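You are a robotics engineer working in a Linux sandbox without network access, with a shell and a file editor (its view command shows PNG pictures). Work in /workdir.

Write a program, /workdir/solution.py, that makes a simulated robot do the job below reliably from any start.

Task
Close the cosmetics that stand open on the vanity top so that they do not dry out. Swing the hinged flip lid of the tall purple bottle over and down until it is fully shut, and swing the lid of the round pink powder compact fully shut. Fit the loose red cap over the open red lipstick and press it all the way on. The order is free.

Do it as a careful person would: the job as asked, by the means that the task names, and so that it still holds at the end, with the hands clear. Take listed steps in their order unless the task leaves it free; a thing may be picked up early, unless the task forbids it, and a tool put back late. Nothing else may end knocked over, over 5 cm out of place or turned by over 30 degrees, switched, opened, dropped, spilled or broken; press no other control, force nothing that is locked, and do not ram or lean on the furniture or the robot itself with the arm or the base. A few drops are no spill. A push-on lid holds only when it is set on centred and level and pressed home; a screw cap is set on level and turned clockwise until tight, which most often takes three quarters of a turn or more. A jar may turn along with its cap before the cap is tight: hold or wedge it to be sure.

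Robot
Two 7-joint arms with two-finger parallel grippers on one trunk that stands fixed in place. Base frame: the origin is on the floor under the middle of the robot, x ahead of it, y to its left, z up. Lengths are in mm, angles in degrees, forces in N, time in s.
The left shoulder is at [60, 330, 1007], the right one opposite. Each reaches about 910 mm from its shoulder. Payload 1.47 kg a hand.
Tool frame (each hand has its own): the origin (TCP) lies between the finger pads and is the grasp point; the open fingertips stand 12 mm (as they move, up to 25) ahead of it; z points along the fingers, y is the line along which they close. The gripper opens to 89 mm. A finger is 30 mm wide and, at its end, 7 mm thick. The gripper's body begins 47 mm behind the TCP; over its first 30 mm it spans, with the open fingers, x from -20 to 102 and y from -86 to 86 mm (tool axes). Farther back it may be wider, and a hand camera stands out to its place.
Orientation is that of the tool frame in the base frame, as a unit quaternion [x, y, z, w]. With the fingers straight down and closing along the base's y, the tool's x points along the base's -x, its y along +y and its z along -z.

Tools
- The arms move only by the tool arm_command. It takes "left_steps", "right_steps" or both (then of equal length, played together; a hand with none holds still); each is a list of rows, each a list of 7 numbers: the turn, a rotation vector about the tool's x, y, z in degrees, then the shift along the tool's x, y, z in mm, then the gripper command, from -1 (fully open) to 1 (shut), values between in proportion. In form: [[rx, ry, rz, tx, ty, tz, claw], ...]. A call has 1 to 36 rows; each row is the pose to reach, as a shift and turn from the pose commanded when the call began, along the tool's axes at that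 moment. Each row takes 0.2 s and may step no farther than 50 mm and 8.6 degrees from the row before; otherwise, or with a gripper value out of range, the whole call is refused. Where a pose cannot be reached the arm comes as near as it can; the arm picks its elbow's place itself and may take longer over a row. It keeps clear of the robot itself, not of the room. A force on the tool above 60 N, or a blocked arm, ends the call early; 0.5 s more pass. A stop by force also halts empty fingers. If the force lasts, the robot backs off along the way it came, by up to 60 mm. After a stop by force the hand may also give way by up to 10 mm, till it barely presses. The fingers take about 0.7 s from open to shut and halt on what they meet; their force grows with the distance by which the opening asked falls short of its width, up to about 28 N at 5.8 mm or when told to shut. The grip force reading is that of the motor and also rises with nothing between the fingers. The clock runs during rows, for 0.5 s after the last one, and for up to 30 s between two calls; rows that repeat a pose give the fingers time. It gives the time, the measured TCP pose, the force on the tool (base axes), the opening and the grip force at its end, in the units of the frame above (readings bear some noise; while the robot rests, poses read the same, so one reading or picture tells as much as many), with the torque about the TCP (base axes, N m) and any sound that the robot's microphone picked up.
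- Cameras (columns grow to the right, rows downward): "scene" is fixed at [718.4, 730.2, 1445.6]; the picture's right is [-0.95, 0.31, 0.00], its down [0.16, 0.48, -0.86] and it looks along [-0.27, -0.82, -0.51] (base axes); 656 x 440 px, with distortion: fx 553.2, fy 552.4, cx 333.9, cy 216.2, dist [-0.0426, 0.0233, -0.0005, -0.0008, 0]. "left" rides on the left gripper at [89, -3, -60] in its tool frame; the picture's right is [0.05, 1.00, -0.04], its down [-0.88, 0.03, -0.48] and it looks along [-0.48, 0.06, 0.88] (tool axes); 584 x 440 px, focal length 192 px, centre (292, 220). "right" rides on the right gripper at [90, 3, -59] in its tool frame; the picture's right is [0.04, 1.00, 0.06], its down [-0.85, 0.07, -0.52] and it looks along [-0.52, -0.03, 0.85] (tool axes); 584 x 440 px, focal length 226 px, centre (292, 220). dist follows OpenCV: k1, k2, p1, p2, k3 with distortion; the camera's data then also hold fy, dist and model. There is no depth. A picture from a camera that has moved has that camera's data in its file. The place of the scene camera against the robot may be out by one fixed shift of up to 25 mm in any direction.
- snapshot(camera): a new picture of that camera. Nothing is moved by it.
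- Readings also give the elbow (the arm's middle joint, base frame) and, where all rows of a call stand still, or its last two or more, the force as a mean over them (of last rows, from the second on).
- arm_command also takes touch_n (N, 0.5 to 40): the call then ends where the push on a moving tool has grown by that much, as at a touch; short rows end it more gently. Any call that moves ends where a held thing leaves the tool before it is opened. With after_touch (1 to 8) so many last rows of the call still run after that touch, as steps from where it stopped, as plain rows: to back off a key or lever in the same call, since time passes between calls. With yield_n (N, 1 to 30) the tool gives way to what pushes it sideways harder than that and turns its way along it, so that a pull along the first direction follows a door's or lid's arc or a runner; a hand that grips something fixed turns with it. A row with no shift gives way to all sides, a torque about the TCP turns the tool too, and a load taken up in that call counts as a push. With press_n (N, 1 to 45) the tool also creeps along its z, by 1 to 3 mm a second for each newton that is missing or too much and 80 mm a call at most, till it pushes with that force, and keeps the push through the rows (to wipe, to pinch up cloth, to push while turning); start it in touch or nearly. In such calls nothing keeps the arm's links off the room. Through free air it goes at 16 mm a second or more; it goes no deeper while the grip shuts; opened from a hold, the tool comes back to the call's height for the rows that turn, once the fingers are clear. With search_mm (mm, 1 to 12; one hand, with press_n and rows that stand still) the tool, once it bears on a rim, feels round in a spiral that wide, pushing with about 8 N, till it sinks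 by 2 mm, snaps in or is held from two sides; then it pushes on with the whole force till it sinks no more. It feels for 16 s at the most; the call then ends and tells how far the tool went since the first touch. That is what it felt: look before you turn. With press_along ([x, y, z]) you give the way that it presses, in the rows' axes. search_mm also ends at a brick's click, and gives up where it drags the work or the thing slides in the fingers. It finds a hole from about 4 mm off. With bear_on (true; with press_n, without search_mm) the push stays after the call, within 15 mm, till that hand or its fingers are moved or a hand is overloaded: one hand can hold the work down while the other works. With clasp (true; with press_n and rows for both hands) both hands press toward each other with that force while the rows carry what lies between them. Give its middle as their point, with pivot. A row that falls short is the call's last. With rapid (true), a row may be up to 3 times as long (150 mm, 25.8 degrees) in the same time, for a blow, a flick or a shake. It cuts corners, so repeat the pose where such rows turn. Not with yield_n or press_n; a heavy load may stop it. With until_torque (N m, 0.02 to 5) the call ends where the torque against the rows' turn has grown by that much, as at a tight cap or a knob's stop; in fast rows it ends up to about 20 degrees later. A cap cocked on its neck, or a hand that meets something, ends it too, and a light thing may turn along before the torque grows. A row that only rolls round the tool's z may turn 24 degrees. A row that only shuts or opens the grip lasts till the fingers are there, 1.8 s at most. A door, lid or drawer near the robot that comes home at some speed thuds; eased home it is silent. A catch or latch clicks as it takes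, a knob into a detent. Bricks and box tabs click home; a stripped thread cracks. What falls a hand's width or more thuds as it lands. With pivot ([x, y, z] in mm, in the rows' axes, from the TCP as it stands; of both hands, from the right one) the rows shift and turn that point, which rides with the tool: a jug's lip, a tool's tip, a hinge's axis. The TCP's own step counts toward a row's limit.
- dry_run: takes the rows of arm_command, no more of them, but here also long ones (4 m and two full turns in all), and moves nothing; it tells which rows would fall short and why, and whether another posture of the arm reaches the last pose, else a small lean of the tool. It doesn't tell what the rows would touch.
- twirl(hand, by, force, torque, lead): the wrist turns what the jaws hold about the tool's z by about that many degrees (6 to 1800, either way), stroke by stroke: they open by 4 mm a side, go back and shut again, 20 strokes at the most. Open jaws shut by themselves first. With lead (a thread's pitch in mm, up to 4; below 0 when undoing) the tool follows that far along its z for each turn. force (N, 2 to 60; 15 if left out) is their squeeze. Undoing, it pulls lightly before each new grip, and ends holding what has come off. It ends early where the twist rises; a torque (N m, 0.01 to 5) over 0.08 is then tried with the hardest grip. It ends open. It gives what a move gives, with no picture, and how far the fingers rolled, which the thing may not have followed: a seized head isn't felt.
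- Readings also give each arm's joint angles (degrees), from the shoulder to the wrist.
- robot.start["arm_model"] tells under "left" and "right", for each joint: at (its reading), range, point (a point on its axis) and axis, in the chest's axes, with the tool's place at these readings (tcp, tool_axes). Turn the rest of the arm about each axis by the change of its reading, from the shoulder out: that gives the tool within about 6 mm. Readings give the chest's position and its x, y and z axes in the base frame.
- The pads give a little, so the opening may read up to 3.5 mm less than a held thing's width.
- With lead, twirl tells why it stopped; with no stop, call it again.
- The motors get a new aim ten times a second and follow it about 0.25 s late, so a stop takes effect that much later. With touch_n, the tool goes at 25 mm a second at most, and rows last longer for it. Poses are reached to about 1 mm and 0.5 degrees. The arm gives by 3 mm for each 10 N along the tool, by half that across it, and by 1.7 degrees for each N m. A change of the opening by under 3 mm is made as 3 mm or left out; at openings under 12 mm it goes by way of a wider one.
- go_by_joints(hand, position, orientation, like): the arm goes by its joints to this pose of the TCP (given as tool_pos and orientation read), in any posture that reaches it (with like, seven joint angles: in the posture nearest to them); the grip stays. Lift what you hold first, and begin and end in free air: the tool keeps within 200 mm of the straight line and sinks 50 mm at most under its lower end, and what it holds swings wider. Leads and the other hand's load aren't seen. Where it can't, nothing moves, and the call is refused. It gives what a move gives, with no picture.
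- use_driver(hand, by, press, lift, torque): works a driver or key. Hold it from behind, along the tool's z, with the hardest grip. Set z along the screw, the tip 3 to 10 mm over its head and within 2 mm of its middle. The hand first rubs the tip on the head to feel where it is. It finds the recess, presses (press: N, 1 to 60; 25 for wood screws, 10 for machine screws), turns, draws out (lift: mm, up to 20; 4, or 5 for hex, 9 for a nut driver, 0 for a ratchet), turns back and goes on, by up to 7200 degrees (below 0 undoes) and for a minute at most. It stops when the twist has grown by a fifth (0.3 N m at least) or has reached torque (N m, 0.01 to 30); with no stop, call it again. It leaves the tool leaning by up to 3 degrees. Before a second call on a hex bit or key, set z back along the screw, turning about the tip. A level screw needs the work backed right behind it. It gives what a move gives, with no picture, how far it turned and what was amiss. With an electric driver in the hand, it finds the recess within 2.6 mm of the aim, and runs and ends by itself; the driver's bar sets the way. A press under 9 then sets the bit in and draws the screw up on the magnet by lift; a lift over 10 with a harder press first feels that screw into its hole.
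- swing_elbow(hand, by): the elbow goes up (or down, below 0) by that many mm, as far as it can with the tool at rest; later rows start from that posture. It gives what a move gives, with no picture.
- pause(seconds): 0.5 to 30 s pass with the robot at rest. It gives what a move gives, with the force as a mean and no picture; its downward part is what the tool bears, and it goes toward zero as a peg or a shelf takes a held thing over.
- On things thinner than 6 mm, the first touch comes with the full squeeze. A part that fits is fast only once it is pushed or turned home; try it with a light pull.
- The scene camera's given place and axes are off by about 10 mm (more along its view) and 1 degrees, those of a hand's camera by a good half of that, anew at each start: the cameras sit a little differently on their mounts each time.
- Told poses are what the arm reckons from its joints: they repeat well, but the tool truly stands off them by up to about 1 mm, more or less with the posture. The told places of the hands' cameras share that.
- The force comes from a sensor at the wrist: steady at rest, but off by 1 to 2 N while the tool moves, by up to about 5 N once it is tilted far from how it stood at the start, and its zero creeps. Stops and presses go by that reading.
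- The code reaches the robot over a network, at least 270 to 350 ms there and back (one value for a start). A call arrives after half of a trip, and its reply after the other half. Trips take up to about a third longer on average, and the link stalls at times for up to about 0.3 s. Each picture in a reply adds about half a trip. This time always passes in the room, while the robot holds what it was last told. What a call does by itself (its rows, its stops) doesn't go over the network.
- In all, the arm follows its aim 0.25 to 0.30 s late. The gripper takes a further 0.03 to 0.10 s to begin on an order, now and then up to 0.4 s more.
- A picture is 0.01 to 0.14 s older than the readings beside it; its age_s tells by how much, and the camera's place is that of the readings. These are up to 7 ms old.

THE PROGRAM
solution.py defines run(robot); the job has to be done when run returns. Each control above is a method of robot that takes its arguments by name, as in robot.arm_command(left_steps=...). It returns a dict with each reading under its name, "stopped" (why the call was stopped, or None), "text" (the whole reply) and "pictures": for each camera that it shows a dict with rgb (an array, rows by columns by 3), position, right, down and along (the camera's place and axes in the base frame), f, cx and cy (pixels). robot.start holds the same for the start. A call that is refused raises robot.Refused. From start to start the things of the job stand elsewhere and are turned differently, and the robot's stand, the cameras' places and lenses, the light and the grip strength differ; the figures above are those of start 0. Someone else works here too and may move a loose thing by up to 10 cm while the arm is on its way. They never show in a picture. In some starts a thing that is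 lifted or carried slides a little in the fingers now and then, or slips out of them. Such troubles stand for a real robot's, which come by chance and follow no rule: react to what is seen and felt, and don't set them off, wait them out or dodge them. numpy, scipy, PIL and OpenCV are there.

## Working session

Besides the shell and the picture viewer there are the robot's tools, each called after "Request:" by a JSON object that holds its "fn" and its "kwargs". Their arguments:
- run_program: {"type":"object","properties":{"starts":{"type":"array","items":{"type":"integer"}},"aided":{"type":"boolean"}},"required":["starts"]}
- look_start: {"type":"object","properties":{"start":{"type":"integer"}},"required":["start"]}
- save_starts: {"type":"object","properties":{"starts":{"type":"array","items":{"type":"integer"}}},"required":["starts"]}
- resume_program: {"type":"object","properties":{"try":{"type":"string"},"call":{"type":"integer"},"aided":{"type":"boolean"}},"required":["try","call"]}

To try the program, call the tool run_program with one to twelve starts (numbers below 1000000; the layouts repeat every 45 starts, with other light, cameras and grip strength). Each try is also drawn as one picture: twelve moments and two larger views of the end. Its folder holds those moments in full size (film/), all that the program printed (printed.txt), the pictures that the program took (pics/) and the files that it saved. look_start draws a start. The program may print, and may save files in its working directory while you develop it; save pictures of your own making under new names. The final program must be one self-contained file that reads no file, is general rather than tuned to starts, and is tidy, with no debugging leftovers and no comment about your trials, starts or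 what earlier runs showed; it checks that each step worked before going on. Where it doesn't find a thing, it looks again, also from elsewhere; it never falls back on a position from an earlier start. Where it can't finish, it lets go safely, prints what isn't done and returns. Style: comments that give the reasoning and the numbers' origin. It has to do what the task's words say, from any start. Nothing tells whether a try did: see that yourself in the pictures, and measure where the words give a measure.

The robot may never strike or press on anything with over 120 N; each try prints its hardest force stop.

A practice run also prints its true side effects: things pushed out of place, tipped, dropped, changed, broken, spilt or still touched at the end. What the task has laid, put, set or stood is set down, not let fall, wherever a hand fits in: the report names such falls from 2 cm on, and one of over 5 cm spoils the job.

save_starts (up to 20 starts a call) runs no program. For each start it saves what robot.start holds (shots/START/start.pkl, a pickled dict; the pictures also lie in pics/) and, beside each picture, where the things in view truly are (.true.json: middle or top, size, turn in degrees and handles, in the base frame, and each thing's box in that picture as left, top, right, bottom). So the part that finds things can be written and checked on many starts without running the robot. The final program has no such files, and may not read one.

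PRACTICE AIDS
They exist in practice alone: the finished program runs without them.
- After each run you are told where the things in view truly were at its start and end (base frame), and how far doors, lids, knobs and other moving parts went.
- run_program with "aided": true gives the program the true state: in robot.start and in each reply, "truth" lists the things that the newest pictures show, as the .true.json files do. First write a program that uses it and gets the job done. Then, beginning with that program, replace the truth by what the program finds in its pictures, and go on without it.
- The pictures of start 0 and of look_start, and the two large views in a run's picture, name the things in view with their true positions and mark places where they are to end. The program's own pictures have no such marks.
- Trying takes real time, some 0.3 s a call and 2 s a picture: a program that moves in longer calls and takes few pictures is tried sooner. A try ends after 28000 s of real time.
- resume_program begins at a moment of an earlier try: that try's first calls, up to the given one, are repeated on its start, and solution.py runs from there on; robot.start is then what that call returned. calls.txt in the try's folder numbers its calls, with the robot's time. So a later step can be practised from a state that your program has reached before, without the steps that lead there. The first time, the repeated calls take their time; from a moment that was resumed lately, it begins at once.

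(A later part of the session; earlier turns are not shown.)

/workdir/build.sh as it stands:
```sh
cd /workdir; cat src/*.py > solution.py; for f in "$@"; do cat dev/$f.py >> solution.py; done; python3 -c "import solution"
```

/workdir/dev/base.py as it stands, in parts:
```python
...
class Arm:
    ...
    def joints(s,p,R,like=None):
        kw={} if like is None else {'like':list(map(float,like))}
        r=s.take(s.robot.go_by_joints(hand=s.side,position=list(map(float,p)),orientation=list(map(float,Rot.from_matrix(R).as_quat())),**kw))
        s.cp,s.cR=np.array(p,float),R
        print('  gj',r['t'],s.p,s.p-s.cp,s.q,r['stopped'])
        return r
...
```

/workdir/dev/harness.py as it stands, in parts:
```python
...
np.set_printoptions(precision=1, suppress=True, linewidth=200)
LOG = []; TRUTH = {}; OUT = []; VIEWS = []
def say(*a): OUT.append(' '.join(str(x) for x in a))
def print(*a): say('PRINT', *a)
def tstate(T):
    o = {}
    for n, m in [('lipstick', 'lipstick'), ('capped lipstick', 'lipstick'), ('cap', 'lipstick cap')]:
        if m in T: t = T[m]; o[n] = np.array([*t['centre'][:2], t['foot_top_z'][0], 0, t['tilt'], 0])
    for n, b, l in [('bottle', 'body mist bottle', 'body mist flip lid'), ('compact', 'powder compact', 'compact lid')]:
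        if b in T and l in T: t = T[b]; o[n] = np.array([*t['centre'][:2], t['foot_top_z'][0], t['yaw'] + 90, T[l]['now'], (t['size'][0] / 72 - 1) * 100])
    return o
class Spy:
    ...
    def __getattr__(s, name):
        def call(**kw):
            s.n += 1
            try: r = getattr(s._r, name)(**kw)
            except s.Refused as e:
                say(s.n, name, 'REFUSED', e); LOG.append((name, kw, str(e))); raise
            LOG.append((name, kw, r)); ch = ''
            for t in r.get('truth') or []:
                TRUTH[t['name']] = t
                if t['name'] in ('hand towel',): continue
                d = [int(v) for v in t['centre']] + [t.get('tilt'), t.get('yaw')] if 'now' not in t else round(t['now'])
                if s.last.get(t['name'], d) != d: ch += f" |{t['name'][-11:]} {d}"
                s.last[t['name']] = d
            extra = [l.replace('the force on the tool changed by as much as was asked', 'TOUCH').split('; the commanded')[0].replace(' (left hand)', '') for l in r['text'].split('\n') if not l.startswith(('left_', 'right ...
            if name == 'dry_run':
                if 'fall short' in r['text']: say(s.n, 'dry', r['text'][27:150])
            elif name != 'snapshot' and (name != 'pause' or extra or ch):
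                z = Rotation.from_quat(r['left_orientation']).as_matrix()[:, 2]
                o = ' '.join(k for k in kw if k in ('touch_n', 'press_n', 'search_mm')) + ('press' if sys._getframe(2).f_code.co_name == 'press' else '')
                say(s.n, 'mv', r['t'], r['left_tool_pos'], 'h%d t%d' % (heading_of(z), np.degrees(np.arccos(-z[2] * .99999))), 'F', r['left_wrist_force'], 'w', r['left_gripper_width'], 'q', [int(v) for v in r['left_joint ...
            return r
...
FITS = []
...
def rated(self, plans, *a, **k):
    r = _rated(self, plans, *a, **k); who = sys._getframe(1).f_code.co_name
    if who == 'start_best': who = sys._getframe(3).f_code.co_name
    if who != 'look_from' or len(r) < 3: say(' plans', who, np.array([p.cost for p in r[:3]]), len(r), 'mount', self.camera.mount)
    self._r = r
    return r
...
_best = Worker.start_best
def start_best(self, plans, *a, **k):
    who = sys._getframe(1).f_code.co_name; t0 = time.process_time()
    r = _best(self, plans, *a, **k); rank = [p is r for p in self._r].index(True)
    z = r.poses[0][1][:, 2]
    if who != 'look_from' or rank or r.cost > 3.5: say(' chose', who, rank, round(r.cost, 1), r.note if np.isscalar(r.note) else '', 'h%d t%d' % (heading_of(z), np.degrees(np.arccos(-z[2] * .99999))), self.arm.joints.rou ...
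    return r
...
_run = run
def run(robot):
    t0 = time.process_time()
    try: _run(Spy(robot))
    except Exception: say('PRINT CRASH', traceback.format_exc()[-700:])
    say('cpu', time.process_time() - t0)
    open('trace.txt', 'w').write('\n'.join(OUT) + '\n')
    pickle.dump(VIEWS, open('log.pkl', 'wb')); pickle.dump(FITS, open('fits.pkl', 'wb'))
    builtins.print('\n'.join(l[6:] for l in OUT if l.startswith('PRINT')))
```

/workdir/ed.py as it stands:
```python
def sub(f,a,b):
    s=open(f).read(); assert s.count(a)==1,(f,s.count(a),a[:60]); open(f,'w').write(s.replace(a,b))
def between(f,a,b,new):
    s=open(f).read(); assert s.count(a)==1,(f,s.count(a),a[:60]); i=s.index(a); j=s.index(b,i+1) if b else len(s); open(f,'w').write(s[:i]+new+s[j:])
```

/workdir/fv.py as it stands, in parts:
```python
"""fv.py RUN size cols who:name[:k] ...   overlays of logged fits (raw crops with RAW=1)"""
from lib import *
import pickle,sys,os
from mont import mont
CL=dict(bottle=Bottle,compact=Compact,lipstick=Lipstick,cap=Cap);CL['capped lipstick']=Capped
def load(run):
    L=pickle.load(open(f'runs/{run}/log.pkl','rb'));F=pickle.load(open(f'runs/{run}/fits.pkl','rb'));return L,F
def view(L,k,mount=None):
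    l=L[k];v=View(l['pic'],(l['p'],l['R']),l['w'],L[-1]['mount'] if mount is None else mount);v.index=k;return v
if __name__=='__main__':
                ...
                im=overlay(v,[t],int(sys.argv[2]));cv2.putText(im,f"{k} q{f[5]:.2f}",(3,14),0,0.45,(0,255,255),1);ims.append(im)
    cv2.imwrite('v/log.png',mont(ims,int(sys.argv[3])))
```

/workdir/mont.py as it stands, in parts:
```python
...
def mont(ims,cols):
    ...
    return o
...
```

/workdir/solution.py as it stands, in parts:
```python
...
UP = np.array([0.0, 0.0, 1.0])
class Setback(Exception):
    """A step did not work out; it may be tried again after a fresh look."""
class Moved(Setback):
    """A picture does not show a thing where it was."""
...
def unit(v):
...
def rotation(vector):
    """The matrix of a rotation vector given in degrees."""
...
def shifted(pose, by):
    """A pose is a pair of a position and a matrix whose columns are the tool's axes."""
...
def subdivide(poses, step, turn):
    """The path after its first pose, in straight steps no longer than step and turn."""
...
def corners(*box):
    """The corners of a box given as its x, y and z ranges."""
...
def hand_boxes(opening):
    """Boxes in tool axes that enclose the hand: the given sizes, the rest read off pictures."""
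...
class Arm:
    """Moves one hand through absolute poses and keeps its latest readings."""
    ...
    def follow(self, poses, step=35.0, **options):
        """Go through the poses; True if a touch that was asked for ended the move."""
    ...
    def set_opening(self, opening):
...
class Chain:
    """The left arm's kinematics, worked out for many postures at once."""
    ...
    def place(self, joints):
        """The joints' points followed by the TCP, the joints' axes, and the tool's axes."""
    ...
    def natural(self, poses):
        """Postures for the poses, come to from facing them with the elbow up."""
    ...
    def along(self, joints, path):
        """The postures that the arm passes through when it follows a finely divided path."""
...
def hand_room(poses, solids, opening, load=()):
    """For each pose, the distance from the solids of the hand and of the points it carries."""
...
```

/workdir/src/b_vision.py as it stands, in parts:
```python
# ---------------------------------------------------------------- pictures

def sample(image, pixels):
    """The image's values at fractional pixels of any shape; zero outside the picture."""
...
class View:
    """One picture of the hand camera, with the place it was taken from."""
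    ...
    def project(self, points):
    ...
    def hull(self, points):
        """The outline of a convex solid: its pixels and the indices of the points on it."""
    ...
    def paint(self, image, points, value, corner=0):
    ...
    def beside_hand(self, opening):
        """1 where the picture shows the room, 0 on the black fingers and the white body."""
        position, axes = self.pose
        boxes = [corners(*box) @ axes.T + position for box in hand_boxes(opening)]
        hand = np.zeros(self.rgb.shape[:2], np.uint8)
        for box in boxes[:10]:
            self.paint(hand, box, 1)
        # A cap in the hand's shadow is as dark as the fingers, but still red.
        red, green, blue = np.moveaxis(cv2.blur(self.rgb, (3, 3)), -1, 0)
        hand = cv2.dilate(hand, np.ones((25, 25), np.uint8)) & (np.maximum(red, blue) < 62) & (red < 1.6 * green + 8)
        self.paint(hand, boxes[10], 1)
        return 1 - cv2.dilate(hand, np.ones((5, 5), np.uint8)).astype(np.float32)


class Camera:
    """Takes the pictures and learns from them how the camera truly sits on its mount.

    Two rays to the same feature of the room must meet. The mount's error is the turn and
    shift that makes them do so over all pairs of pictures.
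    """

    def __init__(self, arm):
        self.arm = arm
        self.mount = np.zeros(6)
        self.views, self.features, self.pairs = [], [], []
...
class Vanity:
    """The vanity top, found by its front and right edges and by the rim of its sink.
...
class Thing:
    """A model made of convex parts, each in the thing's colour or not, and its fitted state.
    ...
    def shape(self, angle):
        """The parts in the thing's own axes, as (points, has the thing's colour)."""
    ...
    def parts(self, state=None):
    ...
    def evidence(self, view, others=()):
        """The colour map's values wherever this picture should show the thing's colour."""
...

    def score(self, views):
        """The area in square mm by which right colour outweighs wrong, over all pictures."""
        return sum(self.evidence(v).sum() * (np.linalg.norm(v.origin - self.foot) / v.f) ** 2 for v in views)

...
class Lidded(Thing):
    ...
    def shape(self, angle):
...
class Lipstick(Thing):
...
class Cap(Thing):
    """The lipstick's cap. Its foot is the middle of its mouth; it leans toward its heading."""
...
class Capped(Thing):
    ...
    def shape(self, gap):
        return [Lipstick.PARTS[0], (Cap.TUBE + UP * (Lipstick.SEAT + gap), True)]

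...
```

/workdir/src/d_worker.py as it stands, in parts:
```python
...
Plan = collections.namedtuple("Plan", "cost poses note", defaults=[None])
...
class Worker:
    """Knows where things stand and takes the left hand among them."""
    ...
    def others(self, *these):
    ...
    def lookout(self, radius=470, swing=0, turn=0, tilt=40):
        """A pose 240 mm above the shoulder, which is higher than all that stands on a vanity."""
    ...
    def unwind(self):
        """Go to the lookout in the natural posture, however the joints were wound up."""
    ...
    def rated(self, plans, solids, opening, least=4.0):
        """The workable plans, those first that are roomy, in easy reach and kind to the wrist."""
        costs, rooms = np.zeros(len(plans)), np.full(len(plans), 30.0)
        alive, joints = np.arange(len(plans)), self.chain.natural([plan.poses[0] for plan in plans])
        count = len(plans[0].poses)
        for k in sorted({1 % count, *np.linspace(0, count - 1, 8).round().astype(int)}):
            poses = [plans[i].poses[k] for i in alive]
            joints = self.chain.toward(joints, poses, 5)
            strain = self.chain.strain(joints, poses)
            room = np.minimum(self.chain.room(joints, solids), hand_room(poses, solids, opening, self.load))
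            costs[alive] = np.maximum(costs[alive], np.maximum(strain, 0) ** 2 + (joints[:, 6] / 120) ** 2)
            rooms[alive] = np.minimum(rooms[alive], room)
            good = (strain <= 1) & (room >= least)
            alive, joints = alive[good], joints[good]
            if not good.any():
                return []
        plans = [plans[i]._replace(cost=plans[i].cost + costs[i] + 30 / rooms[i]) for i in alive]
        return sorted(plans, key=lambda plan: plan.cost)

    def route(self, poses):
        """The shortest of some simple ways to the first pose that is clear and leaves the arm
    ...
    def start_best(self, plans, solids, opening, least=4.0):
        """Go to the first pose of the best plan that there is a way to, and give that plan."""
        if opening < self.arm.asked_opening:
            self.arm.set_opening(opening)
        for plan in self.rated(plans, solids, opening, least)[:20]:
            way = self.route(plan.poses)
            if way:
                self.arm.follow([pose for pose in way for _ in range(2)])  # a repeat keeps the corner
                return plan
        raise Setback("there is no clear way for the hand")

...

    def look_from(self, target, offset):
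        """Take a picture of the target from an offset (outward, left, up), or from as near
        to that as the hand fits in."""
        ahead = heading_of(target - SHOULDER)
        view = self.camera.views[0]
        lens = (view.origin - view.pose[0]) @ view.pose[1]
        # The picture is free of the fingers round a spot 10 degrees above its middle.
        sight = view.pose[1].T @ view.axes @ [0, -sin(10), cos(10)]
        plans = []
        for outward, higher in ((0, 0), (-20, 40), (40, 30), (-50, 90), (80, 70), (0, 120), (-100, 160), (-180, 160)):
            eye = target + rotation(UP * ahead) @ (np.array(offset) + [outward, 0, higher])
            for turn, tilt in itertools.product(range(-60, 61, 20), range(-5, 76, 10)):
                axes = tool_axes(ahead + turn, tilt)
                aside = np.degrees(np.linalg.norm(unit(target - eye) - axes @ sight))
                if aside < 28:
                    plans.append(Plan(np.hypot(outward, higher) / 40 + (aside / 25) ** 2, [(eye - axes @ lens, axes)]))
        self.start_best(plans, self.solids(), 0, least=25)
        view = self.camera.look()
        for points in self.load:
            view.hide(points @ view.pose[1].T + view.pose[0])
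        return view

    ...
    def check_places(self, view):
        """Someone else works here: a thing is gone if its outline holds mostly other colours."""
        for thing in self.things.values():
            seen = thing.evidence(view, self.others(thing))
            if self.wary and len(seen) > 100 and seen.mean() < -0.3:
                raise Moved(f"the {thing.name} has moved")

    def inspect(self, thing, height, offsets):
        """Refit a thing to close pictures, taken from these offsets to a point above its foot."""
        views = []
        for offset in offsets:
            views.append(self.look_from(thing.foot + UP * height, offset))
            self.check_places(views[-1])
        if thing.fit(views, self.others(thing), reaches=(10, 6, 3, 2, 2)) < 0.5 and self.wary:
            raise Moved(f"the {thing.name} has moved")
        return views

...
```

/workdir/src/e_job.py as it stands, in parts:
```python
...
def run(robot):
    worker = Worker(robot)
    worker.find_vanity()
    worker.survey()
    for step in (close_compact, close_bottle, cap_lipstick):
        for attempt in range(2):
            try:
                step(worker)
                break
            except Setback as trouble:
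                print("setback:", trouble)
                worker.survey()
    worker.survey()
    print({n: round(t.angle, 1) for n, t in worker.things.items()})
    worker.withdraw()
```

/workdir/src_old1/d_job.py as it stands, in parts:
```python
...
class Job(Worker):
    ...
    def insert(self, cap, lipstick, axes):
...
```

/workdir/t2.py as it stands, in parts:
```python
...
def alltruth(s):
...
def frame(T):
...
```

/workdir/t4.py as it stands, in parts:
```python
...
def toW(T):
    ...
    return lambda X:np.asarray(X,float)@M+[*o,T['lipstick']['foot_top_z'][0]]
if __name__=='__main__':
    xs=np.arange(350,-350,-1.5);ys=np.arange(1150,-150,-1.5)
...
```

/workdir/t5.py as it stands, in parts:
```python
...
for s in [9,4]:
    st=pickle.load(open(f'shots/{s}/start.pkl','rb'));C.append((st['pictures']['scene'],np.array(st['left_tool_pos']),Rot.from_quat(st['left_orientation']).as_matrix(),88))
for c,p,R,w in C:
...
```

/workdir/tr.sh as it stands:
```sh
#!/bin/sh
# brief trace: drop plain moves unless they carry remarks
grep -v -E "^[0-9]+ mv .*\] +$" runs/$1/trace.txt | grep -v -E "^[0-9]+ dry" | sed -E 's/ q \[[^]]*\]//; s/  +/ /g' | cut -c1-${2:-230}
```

Request:
{"fn": "run_program", "kwargs": {"starts": [8,26], "aided": true}}

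```text
start 8: the program ran to its end; ended at 257 s after 172 calls; force stops 0; side effects: none; picture: runs/012_start8/film.png
truly, at the start (base frame, mm): body mist flip lid middle [487.0, 657.0, 1013.0], turned to 119.2 degrees (shut 0.0, open 150.0); compact lid middle [321.0, 538.0, 870.0], turned to 94.2 degrees (shut 0.0, open 120.0); lipstick middle [468.0, 478.0, 855.0], turned 86.0 degrees; sink faucet lever middle [307.0, 920.0, 943.0], turned to -0.0 degrees (shut 0.0, open 30.0); face wash pump middle [508.0, 740.0, 980.0], slid to -0.0 (shut 0.0, open 14.0); hand soap pump middle [537.0, 867.0, 1037.0], slid to -0.0 (shut 0.0, open 14.0); sink drain rod middle [359.0, 978.0, 894.0], slid to -0.0 (shut 0.0, open 16.0); mouth rinse cap middle [265.0, 1109.0, 1033.0], turned -106.0 degrees; body mist bottle middle [509.0, 640.0, 911.0], turned 53.0 degrees; powder compact middle [325.0, 494.0, 827.0], turned 5.0 degrees
truly, at the end (base frame, mm): body mist flip lid middle [510.0, 639.0, 1004.0], turned to -0.0 degrees (shut 0.0, open 150.0); compact lid middle [326.0, 493.0, 837.0], turned to -0.0 degrees (shut 0.0, open 120.0); lipstick middle [469.0, 478.0, 855.0], turned 85.0 degrees; sink faucet lever middle [307.0, 920.0, 943.0], turned to -0.0 degrees (shut 0.0, open 30.0); mouth rinse cap middle [265.0, 1109.0, 1033.0], turned -106.0 degrees; hand soap pump middle [537.0, 867.0, 1037.0], slid to -0.0 (shut 0.0, open 14.0); face wash pump middle [508.0, 740.0, 980.0], slid to -0.0 (shut 0.0, open 14.0); sink drain rod middle [359.0, 978.0, 894.0], slid to -0.0 (shut 0.0, open 16.0)
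truly, parts that move: body mist flip lid turns from 0 (shut) to 150 (open) degrees: 119.2 at the start, -0 to 119.2 on the way, -0 at the end; compact lid turns from 0 (shut) to 120 (open) degrees: 94.2 at the start, -0 to 94.2 on the way, -0 at the end; sink faucet lever turns from 0 (shut) to 30 (open) degrees: -0 at the start, -0 to -0 on the way, -0 at the end; face wash pump slides from 0 (shut) to 14 (open) mm: -0 at the start, -0 to -0 on the way, -0 at the end; hand soap pump slides from 0 (shut) to 14 (open) mm: -0 at the start, -0 to -0 on the way, -0 at the end; sink drain rod slides from 0 (shut) to 16 (open) mm: -0 at the start, -0 to -0 on the way, -0 at the end; daily lotion pump slides from 0 (shut) to 14 (open) mm: -0 at the start, -0 to -0 on the way, -0 at the end; far vanity top drawer slides from 0 (shut) to 379 (open) mm: 0 at the start, 0 to 0 on the way, 0 at the end
setback: the bottle has moved
seat [ 1.1 -0.7 29.7] False
home [ 0.5  0.2 28.4] True [-1.   0.4 10.8]
{'bottle': np.float64(0.6), 'compact': np.float64(4.1), 'capped lipstick': np.float64(-0.3)}

start 26: the program ran to its end; ended at 247 s after 174 calls; force stops 0; side effects: none; picture: runs/012_start26/film.png
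truly, at the start (base frame, mm): body mist flip lid middle [767.0, 21.0, 1014.0], turned to 130.0 degrees (shut 0.0, open 150.0); compact lid middle [672.0, 45.0, 870.0], turned to 104.8 degrees (shut 0.0, open 120.0); lipstick middle [740.0, -169.0, 859.0], turned 67.0 degrees; lipstick cap middle [582.0, -56.0, 848.0], turned -179.0 degrees
truly, at the end (base frame, mm): body mist flip lid middle [767.0, 21.0, 1014.0], turned to 130.0 degrees (shut 0.0, open 150.0); compact lid middle [633.0, 17.0, 840.0], turned to -0.0 degrees (shut 0.0, open 120.0); lipstick middle [740.0, -169.0, 859.0], turned 67.0 degrees
truly, parts that move: body mist flip lid turns from 0 (shut) to 150 (open) degrees: 130 at the start, 130 to 130 on the way, 130 at the end; compact lid turns from 0 (shut) to 120 (open) degrees: 104.8 at the start, -0 to 105.3 on the way, -0 at the end; face wash pump slides from 0 (shut) to 14 (open) mm: -0 at the start, -0 to -0 on the way, -0 at the end; hand soap pump slides from 0 (shut) to 14 (open) mm: -0 at the start, -0 to -0 on the way, -0 at the end; far vanity top drawer slides from 0 (shut) to 379 (open) mm: 0 at the start, 0 to 0 on the way, 0 at the end; sink faucet lever turns from 0 (shut) to 30 (open) degrees: -0 at the start, -0 to -0 on the way, -0 at the end; daily lotion pump slides from 0 (shut) to 14 (open) mm: -0 at the start, -0 to -0 on the way, -0 at the end; sink drain rod slides from 0 (shut) to 16 (open) mm: -0 at the start, -0 to -0 on the way, -0 at the end
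setback: the compact has moved
setback: there is no clear way for the hand
seat [-0.2  0.1 30.9] False
home [ 0.4 -0.  29.6] True [-1.1  0.4 19.5]
{'bottle': np.float64(130.3), 'compact': np.float64(1.8), 'capped lipstick': np.float64(0.0)}
```

```bash
cd /workdir && ./tr.sh 012_start26 170 | grep -v "recognise" | sed -E 's/ h-?[0-9]+ t[0-9]+ F/ F/; s/mount.*//' ; echo; ./tr.sh 012_start8 170 | grep -B3 "has moved"
```

```text
 fit inspect compact [6, 7, 8] q0.77 [630.5 18.2 826.6 34.8 105.1 -3.4] d [-1.3 -1.7 1.6] err [-1.5 2.2 0.6 -0.2 0.3 -3.4]
 plans swing_by_pinch [2. 2.3 2.6] 15 
 chose swing_by_pinch 0 2.0 42 h-79 t33 [ 4 27 12 93 33 50 -56] cpu 0.1
 fit confirm compact [9] q0.84 [632.4 19.1 826.6 34.8 105.1 -3.4] d [ 1.9 0.9 -0. ] err [ 0.4 3.1 0.6 -0.2 0.3 -3.4]
49 mv 68.2 [665.0, 67.7, 903.1] F [1.5, 0.2, 1.1] w 6.8 |der compact [630, 15, 831, 0, -55.0]
50 mv 71.8 [606.6, 26.1, 887.2] F [-0.8, -0.1, 3.0] w 6.8 |compact lid 43 |der compact [631, 16, 831, 0, -55.0]
51 mv 73.1 [606.9, 26.5, 887.0] F [-1.2, -0.1, 3.1] w 19.9 |der compact [632, 16, 831, 0, -55.0]
 plans push_shut [1. 1. 1.] 58 
 chose push_shut 0 1.0 h-28 t65 [ 54 26 -32 131 -14 -41 22] cpu 0.1
 fit confirm compact [10] q0.84 [631.6 17.5 826.6 34.8 42. -3.4] d [ 1.1 -0.7 -0. ] err [-0.4 1.5 0.6 -0.2 -0.7 -3.4]
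58 mv 85.5 [596.9, 13.0, 881.3] F [0.4, 0.0, 3.9] w 0.0 |compact lid 13
59 mv 88.2 [596.5, 11.6, 870.1] F [0.7, 0.1, 4.1] w 0.0 touch_n [0.19, 0.4, -0.04] ['stopped in row 9: TOUCH'] |compact lid 3
61 mv 91.0 [597.0, 11.3, 869.4] F [-0.7, 0.0, 10.4] w 0.0 press [0.23, 0.43, 0.01] |der compact [633, 15, 831, 0, -55.0]
64 mv 94.8 [597.2, 11.3, 868.4] F [1.1, -2.1, 30.7] w 0.0 press [-0.05, 0.05, -0.02] |compact lid 2 |der compact [633, 16, 831, 0, -55.0]
65 mv 96.1 [596.8, 11.8, 868.0] F [2.7, -3.2, 38.4] w 0.0 press [-0.13, -0.1, -0.03] |der compact [633, 16, 830, 1, -55.0]
66 mv 98.4 [596.4, 12.1, 868.1] F [1.3, -1.7, 39.8] w 0.0 press [-0.12, -0.03, -0.11] |der compact [632, 16, 830, 1, -55.0]
67 mv 100.7 [596.2, 12.2, 865.6] F [1.6, -2.1, 35.5] w 0.0 press [-0.05, -0.07, 0.0] ['heard: click'] |compact lid 0 |der compact [632, 17, 830, 0, -55.0]
68 mv 102.4 [596.9, 12.3, 866.4] F [-0.1, 0.5, 6.0] w 0.0 press [0.18, 0.38, -0.04] |der compact [633, 17, 831, 0, -55.0]
PRINT setback: the compact has moved
 chose look_from 1 1.1 h-25 t65 [ 54 26 -39 120 -26 -31 35] cpu 0.1
PRINT setback: there is no clear way for the hand
 chose look_from 0 4.5 h-36 t35 [ 8 31 27 87 -16 30 2] cpu 0.0
 fit inspect lipstick [21, 22] q0.90 [ 739.4 -168.1 823.8 1. 0. 0.1] d [ 0.3 -1.4 -0.8] err [-0.6 0.9 -2.2 1. 0. 0.1]
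 chose look_from 3 1.5 h-36 t35 [ 17 3 18 142 -27 0 26] cpu 0.4
 fit inspect cap [23, 24] q1.00 [581. -55.6 824.6 0.9 0. 0.1] d [-0.7 -1.2 0. ] err [-1. 0.4 -1.4 0.9 0. 0.1]
 plans pick_cap [4.5 4.8 4.8] 15 
 plans pick_cap [7. 7.4 7.4] 71 
 chose pick_cap 1 7.4 65 h-36 t65 [ 49 31 -16 130 -6 -45 11] cpu 0.2
 fit confirm cap [25] q0.86 [581.9 -55.9 824.6 0.9 0. 0.1] d [ 0.8 -0.3 -0. ] err [-0.1 0.1 -1.4 0.9 0. 0.1]
 fit pick_cap cap [23, 24, 25] q0.89 [581.2 -55.6 825.1 0.9 0. 0.1] d [0.2 0. 0.6] err [-0.8 0.4 -0.9 0.9 0. 0.1]
 fit confirm cap [26] q0.71 [581.7 -55.8 825.1 0.9 0. 0.1] d [ 0.5 -0.3 -0. ] err [-0.3 0.2 -0.9 0.9 0. 0.1]
137 mv 194.8 [572.2, -49.1, 904.6] F [0.6, 0.2, 3.6] w 20.8 |ipstick cap [582, -56, 893, 0, -179.0]
 plans fit_cap [4.8 4.9 7. ] 3 
139 mv 197.4 [732.2, -159.8, 938.6] F [1.2, -0.1, 3.3] w 20.8 |ipstick cap [740, -168, 926, 0, 171.0]
 chose fit_cap 0 4.8 65 h-46 t65 [ 17 58 21 72 -44 -11 20] cpu 0.0
140 mv 198.7 [732.0, -160.0, 939.1] F [0.8, 0.4, 3.2] w 20.8 |ipstick cap [740, -169, 927, 0, 171.0]
142 mv 200.7 [731.5, -160.2, 932.4] F [0.9, 0.2, 3.6] w 20.8 touch_n [0.33, 0.39, -0.1] |ipstick cap [740, -169, 920, 0, 171.0]
143 mv 202.1 [732.2, -160.9, 926.6] F [0.9, -0.1, 3.2] w 20.8 touch_n [0.3, 0.36, -0.08] |ipstick cap [740, -170, 914, 0, 171.0]
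144 mv 203.6 [731.5, -159.5, 917.9] F [0.7, 0.1, 3.5] w 20.8 touch_n [0.33, 0.37, -0.08] |ipstick cap [740, -168, 906, 0, 171.0]
145 mv 205.0 [731.8, -159.5, 912.4] F [0.9, -0.1, 3.3] w 20.8 |ipstick cap [740, -168, 900, 0, 171.0]
146 mv 206.3 [731.7, -160.3, 908.8] F [0.8, 0.5, 3.1] w 20.8 |ipstick cap [740, -169, 897, 0, 171.0]
147 mv 208.1 [731.8, -160.3, 904.5] F [0.7, 0.0, 3.2] w 20.8 touch_n [0.31, 0.33, -0.07] ['stopped in row 5: TOUCH'] |ipstick cap [740, -169, 892, 0, 171.0]
148 mv 209.5 [731.9, -160.0, 905.4] F [1.1, -0.2, 3.6] w 20.8 touch_n [0.34, 0.38, -0.09] ['stopped in row 3: TOUCH'] |ipstick cap [740, -169, 893, 0, 171.0]
149 mv 210.9 [731.7, -160.6, 900.2] F [0.7, 0.5, 3.6] w 20.8 press [0.32, 0.37, -0.12] |lipstick [740, -169, 859, 1, 67.0] |ipstick cap [740, -169, 888, 0, 171.0
150 mv 212.0 [731.5, -160.1, 900.5] F [0.9, 0.3, 2.9] w 20.8 press [0.26, 0.32, -0.11] |lipstick [740, -169, 859, 0, 67.0]
151 mv 214.6 [731.6, -159.9, 889.4] F [0.8, 0.4, 4.4] w 20.8 touch_n [0.3, 0.35, -0.1] ['stopped in row 8: TOUCH'] |ipstick cap [740, -169, 877, 0, 171.0]
PRINT seat [-0.2 0.1 30.9] False
154 mv 218.6 [732.2, -160.7, 889.4] F [-3.1, 3.5, 17.2] w 20.8 press [0.37, 0.46, -0.09] |lipstick [741, -170, 859, 0, 67.0] |ipstick cap [740, -170, 877, 0, 171
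155 mv 220.0 [732.4, -160.7, 889.3] F [-1.1, 1.9, 24.3] w 20.8 press [0.28, 0.4, -0.16] |ipstick cap [741, -170, 877, 0, 171.0]
156 mv 222.3 [732.6, -161.1, 887.9] F [-0.3, 0.5, 24.2] w 20.8 press [0.08, 0.19, -0.1] ['heard: snap'] |ipstick cap [741, -170, 876, 0, 172.0]
157 mv 224.0 [732.0, -160.2, 888.1] F [1.2, -0.3, 4.4] w 20.8 press [0.27, 0.35, -0.11] |lipstick [740, -169, 859, 0, 67.0] |ipstick cap [740, -169, 876, 1, 171.
PRINT home [ 0.4 -0. 29.6] True [-1.1 0.4 19.5]
158 mv 225.2 [731.9, -160.1, 887.9] F [1.2, 0.4, 3.2] w 33.6 |ipstick cap [740, -169, 876, 0, 171.0]
PRINT {'bottle': np.float64(130.3), 'compact': np.float64(1.8), 'capped lipstick': np.float64(0.0)}
 plans withdraw [1.] 1 
 chose withdraw 0 1.0 h-29 t40 [-91 39 143 112 -40 64 27] cpu 0.0
cpu 14.917164185

 fit recognise capped lipstick [3, 4, 5] q0.77 [468.8 478.1 815. 8.8 -22.5 -0.1] d [-2.7 3.8 -0.4] err [ 0.8 0.1 -7. 8.8 -22.5 -0.1]
 fit recognise cap [3, 4, 5] q1.00 [448.2 390.8 821.7 -0.6 -0.1 0.1] d [-7.3 19.6 6.2] err [ 1.2 -0.2 -0.3 -0.6 -0.1 0.1]
 fit recognise capped lipstick [3, 4, 5] q0.60 [448.1 390.9 818.8 -3.6 -4.2 -0. ] d [-7.4 19.6 3.3] err [-19.9 -87.1 -3.2 -3.6 -4.2 -0. ]
PRINT setback: the bottle has moved
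```

```bash
cd /workdir && grep -n -B7 "no clear way" runs/012_start26/trace.txt | cut -c1-200; cat > t11.py <<'E'
from fv import *
ims=[]
for run in sys.argv[1:]:
    L,F=load(run)
    for k in range(3,len(L)):
        v=view(L,k);ts=tstate(L[k]['truth']);T=[]
        for n in ts: t=CL[n]([0,0,0]);t.state=ts[n];T.append(t)
        for t in T:
            e=t.evidence(v,[o for o in T if o is not t])
            if len(e)>100 and e.mean()<0.0:
                print(run,k,t.name,len(e),round(e.mean(),2))
                im=v.rgb.astype('u1')[...,::-1].copy();im[v.free==0]=(255,128,0)
                for p,_ in t.parts(): cv2.polylines(im,[v.hull(p)[0].astype(np.int32)],True,(0,255,0))
                cv2.putText(im,f'{run} {k}',(5,20),0,0.7,(0,255,255),2);ims.append(cv2.resize(im,None,fx=0.6,fy=0.6,interpolation=cv2.INTER_AREA))
if ims: cv2.imwrite('v/log.png',mont(ims[:9],3))
E
python3 t11.py 012_start8 012_start26
```

```text
62-  fit recognise capped lipstick [13, 14, 15] q0.61 [ 738.7 -166.   824.2   -1.7  -23.5    0. ] d [ 2.  -0.7 -0.5] err [ -1.3   3.   -1.8  -1.7 -23.5   0. ]
63-  fit recognise lipstick [13, 14, 15] q0.60 [581.4 -54.4 825.2   0.8  -0.    0. ] d [ 0.8 -0.1  0.5] err [-158.6  114.6   -0.8    0.8   -0.     0. ]
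64-  fit recognise cap [13, 14, 15] q1.00 [581.6 -54.3 824.4   0.9  -0.4   0. ] d [ 1.   0.  -0.3] err [-0.4  1.7 -1.6  0.9 -0.4  0. ]
65-  fit recognise capped lipstick [13, 14, 15] q1.00 [581.4 -54.3 824.2   0.7 -28.7   0. ] d [ 0.8  0.  -0.5] err [-158.6  114.7   -1.8    0.7  -28.7    0. ]
66-91 mv 132.6 [680.9, -55.8, 1048.6] h-5 t34 F [-0.6, -0.2, 1.9] w 0.0 q [21, 31, 20, 74, -36, 49, 48]    
67-95 mv 139.0 [673.4, 42.2, 998.5] h-25 t65 F [-0.2, 0.3, 3.8] w 0.0 q [54, 25, -39, 120, -26, -30, 34]    
68- chose look_from 1 1.1  h-25 t65 [ 54  26 -39 120 -26 -31  35] cpu 0.1
69:PRINT setback: there is no clear way for the hand
012_start8 6 bottle 213 -0.83
012_start8 10 bottle 311 -0.37
012_start8 26 bottle 16114 -0.51
012_start8 26 compact 1239 -0.08
012_start26 12 compact 2325 -0.88
012_start26 21 bottle 10937 -0.27
012_start26 28 bottle 1496 -0.98
```

View /workdir/v/log.png

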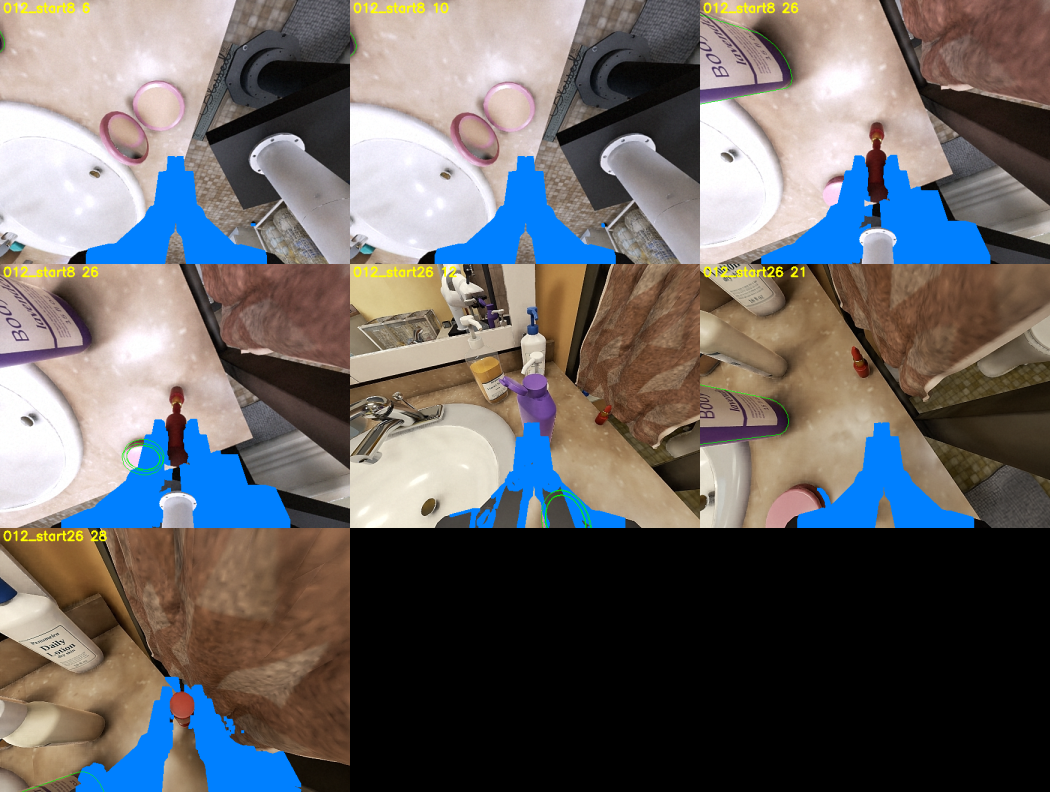

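```bash
cd /workdir && python3 - <<'E'
from ed import *
f='src/b_vision.py'
between(f,'''        position, axes = self.pose
        boxes =''','''

class Camera''','''        position, axes = self.pose
        hand = np.zeros(self.rgb.shape[:2], np.uint8)
        for box in hand_boxes(opening)[:11]:
            self.paint(hand, corners(*box) @ axes.T + position, 1)
        # Black beside the boxes is finger too. A cap in the hand's shadow is as dark, but red.
        red, green, blue = np.moveaxis(cv2.blur(self.rgb, (3, 3)), -1, 0)
        hand |= cv2.dilate(hand, np.ones((25, 25), np.uint8)) & (np.maximum(red, blue) < 62) & (red < 1.6 * green + 8)
        return 1 - cv2.dilate(hand, np.ones((5, 5), np.uint8)).astype(np.float32)
''')
sub(f,'''"""1 where the picture shows the room, 0 on the black fingers and the white body."""''','''"""1 where the picture shows the room, 0 on the hand."""''')
sub(f,"(Cap.TUBE + UP * (Lipstick.SEAT + gap), True)","(Cap.TUBE + UP * (Lipstick.SEAT + max(gap, -2)), True)")
sub(f,'''    def score(self, views):''','''    def is_missing(self, view, others):
        """Whether its place is in plain sight, yet holds next to none of its colour."""
        points = np.vstack([points for points, _ in self.parts()])
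        if sample(view.free, view.project(points)).mean() < 0.7:
            return False
        seen = self.evidence(view, others)
        return len(seen) > 80 and (seen > 0).mean() < 0.15

    def score(self, views):''')
f='src/d_worker.py'
between(f,'''        """Someone else works here: a thing is gone''','''
    def inspect''','''        """Someone else works here, and may have moved any of the things."""
        for thing in self.things.values():
            if self.wary and thing.is_missing(view, self.others(thing)):
                raise Moved(f"the {thing.name} has moved")
''')
sub(f,'''            costs[alive] = np.maximum(costs[alive], np.maximum(strain, 0) ** 2 + (joints[:, 6] / 120) ** 2)
''','''            awkward = (joints[:, 6] / 120) ** 2 + np.clip((25 - joints[:, 5]) / 30, 0, 1.5)  # twisted, bent back
            costs[alive] = np.maximum(costs[alive], np.maximum(strain, 0) ** 2 + awkward)
''')
between(f,'''    def start_best(''','''    def look_from''','''    def go_to_first(self, plans):
        """Go to the first pose of the first plan that there is a way to; gives it, or None."""
        for plan in plans[:20]:
            way = self.route(plan.poses)
            if way:
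                self.arm.follow([pose for pose in way for _ in range(2)])  # a repeat keeps the corner
                return plan
        return None

    def start_best(self, plans, solids, opening, least=4.0):
        """Go to the first pose of the best plan, by way of the lookout if need be; gives the plan."""
        if opening < self.arm.asked_opening:
            self.arm.set_opening(opening)
        plans = self.rated(plans, solids, opening, least)
        plan = self.go_to_first([plan for plan in plans if plan.cost < plans[0].cost + 1.5])
        if plans and not plan:
            self.withdraw()
            plan = self.go_to_first(plans)
        if not plan:
            raise Setback("there is no clear way for the hand")
        return plan

    def withdraw(self):
        """Rise out of the work until a swing of the joints to the lookout is clear, and make it."""
        home, solids = self.chain.natural([self.lookout()])[0], self.solids()
        start = self.arm.pose
        inward = unit((self.lookout()[0] - start[0]) * [1, 1, 0] + 1e-6)
        for height, back in itertools.product((300, 380, 230), (0, 60, 120, 200, 300)):
            pose = shifted(start, UP * max(self.vanity.origin[2] + height - start[0][2], 0) + inward * back)
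            swing = np.linspace(self.chain.along(self.arm.joints, subdivide([start, pose], 30, 6))[-1], home, 20)
            points, _, axes = self.chain.place(swing)
            room = hand_room(list(zip(points[:, -1], axes)), solids, self.arm.opening, self.load)
            if min(*room, *self.chain.room(swing, solids)) > 50 and self.go_to_first([Plan(0, [pose])]):
                return self.unwind()
        if not self.go_to_first([Plan(0, [self.lookout()])]):
            raise Setback("there is no clear way back for the hand")

''')
f='src/e_job.py'
sub(f,'''                step(worker)
''','''                step(worker)
                worker.withdraw()
''')
E
cat > sim.py <<'E'
"""offline planner check: fake robot on own kinematics, things from truth"""
import glob,pickle,sys,time,os,traceback
import solution as S
from solution import *
from builtins import print
from t2 import alltruth,frame
from t4 import toW
def layout(s):
    T=alltruth(s) if os.path.exists(f'shots/{s}') else {}
    for f in sorted(glob.glob(f'runs/*_start{s}/truth0.pkl')): T={**pickle.load(open(f,'rb')),**T}
    return T
class Fake:
    class Refused(Exception): pass
    def __init__(f,s):
        f.start=pickle.load(open(f'shots/{s}/start.pkl','rb'));f.c=Chain(f.start);f.q=np.array(f.start['left_joint angles']);f.w=89;f.n=0
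    def rep(f):
        p,_,R=f.c.place(f.q[None]);r=dict(f.start);r.update({'left_tool_pos':p[0,-1],'left_orientation':Rotation.from_matrix(R[0]).as_quat(),'left_joint angles':f.q,'left_gripper_width':f.w,'stopped':None,'text':'heard: click'});return r
    def arm_command(f,left_steps=None,**k):
        if left_steps:
            p,_,R=f.c.place(f.q[None]);p,R=p[0,-1],R[0];path=[(p+R@r[3:6],R@rotation(r[:3])) for r in left_steps]
            f.q=f.c.along(f.q,path+path[-1:]*2)[-1];w=(1-left_steps[-1][6])*44.5;who=sys._getframe(3).f_code.co_name
            if sys._getframe(2).f_code.co_name=='set_opening': f.w=max(w,7 if who=='swing_by_pinch' else 0 if who=='start_best' else 20.5)
        return f.rep()
    def dry_run(f,**k): return {'text':''}
    def pause(f,**k): return f.rep()
    def go_by_joints(f,like,**k): f.q=np.array(like);f.n+=1;return f.rep()
def simulate(s,change=None,verbose=False):
    T=layout(s);ts=S.tstate(T);ts.pop('capped lipstick',0)
    if len(ts)<4: return print(s,'incomplete')
    fake=Fake(s);van=Vanity(*toW(T)([-287,40,0]),np.degrees(frame(T)[1]));things={}
    for c in (Bottle,Compact,Lipstick,Cap): t=c([0,0,0]);t.state=ts[c.name];things[c.name]=t
    if change: change(things,van)
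    v0=View(fake.start['pictures']['left'],Arm(fake,'left').pose,89,np.zeros(6))
    def look(c): c.views=[v0];return v0
    Camera.look=look;Vanity.find=classmethod(lambda c,v:van);Thing.fit=lambda *a,**k:1.0;Worker.check_places=lambda *a:0;Worker.confirm=lambda *a:v0;View.hide=lambda *a:0
    def feel(a,p): a.follow([shifted(p,UP*8)]);return True
    Arm.feel_down=feel;Arm.press=lambda *a,**k:np.zeros(6)
    W=[];init=Worker.__init__
    def rec(*a): return dict(sys._getframe(1).f_locals['self'].things) or dict(things)
    S.recognise=rec
    if hasattr(S,'Capper'): S.Capper.check_hold=lambda *a,**k:None
    S.OUT.clear();t0=time.time()
    try: S._run(fake)
    except Exception: S.say('PRINT CRASH',traceback.format_exc()[-600:])
    o=[]
    for l in S.OUT:
        w=l.split()
        if verbose: print(l[:160])
        if w[0]=='chose' and w[1]!='look_from': o.append(f"{w[1][:4]} {w[3]} {[x for x in w if x[0]=='t'][-1]}")
        if w[0]=='PRINT' and w[1] not in('seat','home') and w[1][0]!='{': o.append('!'+l[6:])
    print(s,' | '.join(o),'unw',fake.n,'%.0fs'%(time.time()-t0),flush=True)
if __name__=='__main__':
    for s in [int(a) for a in sys.argv[1:]] or range(32): simulate(s,verbose=len(sys.argv)==2)
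E
python3 - <<'E'
import sys;sys.path.insert(0,'/workdir')
from ed import *
f='/workdir/dev/harness.py'
sub(f,"TRUTH[t['name']] = t\n","TRUTH[t['name']] = t; TRUTH0.setdefault(t['name'], t)\n")
sub(f,"LOG = []; ","LOG = []; TRUTH0 = {}; ")
sub(f,"pickle.dump(FITS,","pickle.dump(TRUTH0, open('truth0.pkl', 'wb')); pickle.dump(FITS,")
sub(f,"in ('hand towel',)","in ('hand towel', 'toothbrush')")
E
sh build.sh harness; export OMP_NUM_THREADS=1 OPENBLAS_NUM_THREADS=1; (python3 sim.py $(seq 0 2 31) > /tmp/a.txt 2>&1 & python3 sim.py $(seq 1 2 31) > /tmp/b.txt 2>&1; wait); cat /tmp/a.txt /tmp/b.txt | cut -c1-220
```

```text
0 !CRASH Traceback (most recent call last):
  File "/workdir/sim.py", line 43, in simulate
    try: S._run(fake)
         ~~~~~~^^^^^^
  File "/workdir/solution.py", line 1290, in run
    worker.find_vanity()
    ~~~~~~~~~~~~~~~~~~^^
  File "/workdir/solution.py", line 906, in find_vanity
    idle.follow([(np.array([330.0, -470.0, 1290.0]), tool_axes(120, 0))], step=45)
    ~~~~~~~~~~~^^^^^^^^^^^^^^^^^^^^^^^^^^^^^^^^^^^^^^^^^^^^^^^^^^^^^^^^^^^^^^^^^^^
  File "/workdir/solution.py", line 706, in follow
    raise Setback("the arm fell short")
solution.Setback: the arm fell short
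 unw 0 0s
2 !CRASH Traceback (most recent call last):
  File "/workdir/sim.py", line 43, in simulate
    try: S._run(fake)
         ~~~~~~^^^^^^
  File "/workdir/solution.py", line 1290, in run
    worker.find_vanity()
    ~~~~~~~~~~~~~~~~~~^^
  File "/workdir/solution.py", line 906, in find_vanity
    idle.follow([(np.array([330.0, -470.0, 1290.0]), tool_axes(120, 0))], step=45)
    ~~~~~~~~~~~^^^^^^^^^^^^^^^^^^^^^^^^^^^^^^^^^^^^^^^^^^^^^^^^^^^^^^^^^^^^^^^^^^^
  File "/workdir/solution.py", line 706, in follow
    raise Setback("the arm fell short")
solution.Setback: the arm fell short
 unw 0 0s
4 !CRASH Traceback (most recent call last):
  File "/workdir/sim.py", line 43, in simulate
    try: S._run(fake)
         ~~~~~~^^^^^^
  File "/workdir/solution.py", line 1290, in run
    worker.find_vanity()
    ~~~~~~~~~~~~~~~~~~^^
  File "/workdir/solution.py", line 906, in find_vanity
    idle.follow([(np.array([330.0, -470.0, 1290.0]), tool_axes(120, 0))], step=45)
    ~~~~~~~~~~~^^^^^^^^^^^^^^^^^^^^^^^^^^^^^^^^^^^^^^^^^^^^^^^^^^^^^^^^^^^^^^^^^^^
  File "/workdir/solution.py", line 706, in follow
    raise Setback("the arm fell short")
solution.Setback: the arm fell short
 unw 0 0s
6 !CRASH Traceback (most recent call last):
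  File "/workdir/sim.py", line 43, in simulate
    try: S._run(fake)
         ~~~~~~^^^^^^
  File "/workdir/solution.py", line 1290, in run
    worker.find_vanity()
    ~~~~~~~~~~~~~~~~~~^^
  File "/workdir/solution.py", line 906, in find_vanity
    idle.follow([(np.array([330.0, -470.0, 1290.0]), tool_axes(120, 0))], step=45)
    ~~~~~~~~~~~^^^^^^^^^^^^^^^^^^^^^^^^^^^^^^^^^^^^^^^^^^^^^^^^^^^^^^^^^^^^^^^^^^^
  File "/workdir/solution.py", line 706, in follow
    raise Setback("the arm fell short")
solution.Setback: the arm fell short
 unw 0 0s
8 incomplete
10 incomplete
12 !CRASH Traceback (most recent call last):
  File "/workdir/sim.py", line 43, in simulate
    try: S._run(fake)
         ~~~~~~^^^^^^
  File "/workdir/solution.py", line 1290, in run
    worker.find_vanity()
    ~~~~~~~~~~~~~~~~~~^^
  File "/workdir/solution.py", line 906, in find_vanity
    idle.follow([(np.array([330.0, -470.0, 1290.0]), tool_axes(120, 0))], step=45)
    ~~~~~~~~~~~^^^^^^^^^^^^^^^^^^^^^^^^^^^^^^^^^^^^^^^^^^^^^^^^^^^^^^^^^^^^^^^^^^^
  File "/workdir/solution.py", line 706, in follow
    raise Setback("the arm fell short")
solution.Setback: the arm fell short
 unw 0 0s
14 incomplete
16 incomplete
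18 incomplete
20 !CRASH Traceback (most recent call last):
  File "/workdir/sim.py", line 43, in simulate
    try: S._run(fake)
         ~~~~~~^^^^^^
  File "/workdir/solution.py", line 1290, in run
    worker.find_vanity()
    ~~~~~~~~~~~~~~~~~~^^
  File "/workdir/solution.py", line 906, in find_vanity
    idle.follow([(np.array([330.0, -470.0, 1290.0]), tool_axes(120, 0))], step=45)
    ~~~~~~~~~~~^^^^^^^^^^^^^^^^^^^^^^^^^^^^^^^^^^^^^^^^^^^^^^^^^^^^^^^^^^^^^^^^^^^
  File "/workdir/solution.py", line 706, in follow
    raise Setback("the arm fell short")
solution.Setback: the arm fell short
 unw 0 0s
22 incomplete
24 incomplete
26 !CRASH Traceback (most recent call last):
  File "/workdir/sim.py", line 43, in simulate
    try: S._run(fake)
         ~~~~~~^^^^^^
  File "/workdir/solution.py", line 1290, in run
    worker.find_vanity()
    ~~~~~~~~~~~~~~~~~~^^
  File "/workdir/solution.py", line 906, in find_vanity
    idle.follow([(np.array([330.0, -470.0, 1290.0]), tool_axes(120, 0))], step=45)
    ~~~~~~~~~~~^^^^^^^^^^^^^^^^^^^^^^^^^^^^^^^^^^^^^^^^^^^^^^^^^^^^^^^^^^^^^^^^^^^
  File "/workdir/solution.py", line 706, in follow
    raise Setback("the arm fell short")
solution.Setback: the arm fell short
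 unw 0 0s
28 incomplete
30 incomplete
1 !CRASH Traceback (most recent call last):
  File "/workdir/sim.py", line 43, in simulate
    try: S._run(fake)
         ~~~~~~^^^^^^
  File "/workdir/solution.py", line 1290, in run
    worker.find_vanity()
    ~~~~~~~~~~~~~~~~~~^^
  File "/workdir/solution.py", line 906, in find_vanity
    idle.follow([(np.array([330.0, -470.0, 1290.0]), tool_axes(120, 0))], step=45)
    ~~~~~~~~~~~^^^^^^^^^^^^^^^^^^^^^^^^^^^^^^^^^^^^^^^^^^^^^^^^^^^^^^^^^^^^^^^^^^^
  File "/workdir/solution.py", line 706, in follow
    raise Setback("the arm fell short")
solution.Setback: the arm fell short
 unw 0 0s
3 incomplete
5 !CRASH Traceback (most recent call last):
  File "/workdir/sim.py", line 43, in simulate
    try: S._run(fake)
         ~~~~~~^^^^^^
  File "/workdir/solution.py", line 1290, in run
    worker.find_vanity()
    ~~~~~~~~~~~~~~~~~~^^
  File "/workdir/solution.py", line 906, in find_vanity
    idle.follow([(np.array([330.0, -470.0, 1290.0]), tool_axes(120, 0))], step=45)
    ~~~~~~~~~~~^^^^^^^^^^^^^^^^^^^^^^^^^^^^^^^^^^^^^^^^^^^^^^^^^^^^^^^^^^^^^^^^^^^
  File "/workdir/solution.py", line 706, in follow
    raise Setback("the arm fell short")
solution.Setback: the arm fell short
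 unw 0 0s
7 incomplete
9 !CRASH Traceback (most recent call last):
  File "/workdir/sim.py", line 43, in simulate
    try: S._run(fake)
         ~~~~~~^^^^^^
  File "/workdir/solution.py", line 1290, in run
    worker.find_vanity()
    ~~~~~~~~~~~~~~~~~~^^
  File "/workdir/solution.py", line 906, in find_vanity
    idle.follow([(np.array([330.0, -470.0, 1290.0]), tool_axes(120, 0))], step=45)
    ~~~~~~~~~~~^^^^^^^^^^^^^^^^^^^^^^^^^^^^^^^^^^^^^^^^^^^^^^^^^^^^^^^^^^^^^^^^^^^
  File "/workdir/solution.py", line 706, in follow
    raise Setback("the arm fell short")
solution.Setback: the arm fell short
 unw 0 0s
11 incomplete
13 !CRASH Traceback (most recent call last):
  File "/workdir/sim.py", line 43, in simulate
    try: S._run(fake)
         ~~~~~~^^^^^^
  File "/workdir/solution.py", line 1290, in run
    worker.find_vanity()
    ~~~~~~~~~~~~~~~~~~^^
  File "/workdir/solution.py", line 906, in find_vanity
    idle.follow([(np.array([330.0, -470.0, 1290.0]), tool_axes(120, 0))], step=45)
    ~~~~~~~~~~~^^^^^^^^^^^^^^^^^^^^^^^^^^^^^^^^^^^^^^^^^^^^^^^^^^^^^^^^^^^^^^^^^^^
  File "/workdir/solution.py", line 706, in follow
    raise Setback("the arm fell short")
solution.Setback: the arm fell short
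 unw 0 0s
15 incomplete
17 incomplete
19 incomplete
21 incomplete
23 incomplete
25 incomplete
27 incomplete
29 incomplete
31 !CRASH Traceback (most recent call last):
  File "/workdir/sim.py", line 43, in simulate
    try: S._run(fake)
         ~~~~~~^^^^^^
  File "/workdir/solution.py", line 1290, in run
    worker.find_vanity()
    ~~~~~~~~~~~~~~~~~~^^
  File "/workdir/solution.py", line 906, in find_vanity
    idle.follow([(np.array([330.0, -470.0, 1290.0]), tool_axes(120, 0))], step=45)
    ~~~~~~~~~~~^^^^^^^^^^^^^^^^^^^^^^^^^^^^^^^^^^^^^^^^^^^^^^^^^^^^^^^^^^^^^^^^^^^
  File "/workdir/solution.py", line 706, in follow
    raise Setback("the arm fell short")
solution.Setback: the arm fell short
 unw 0 0s
```

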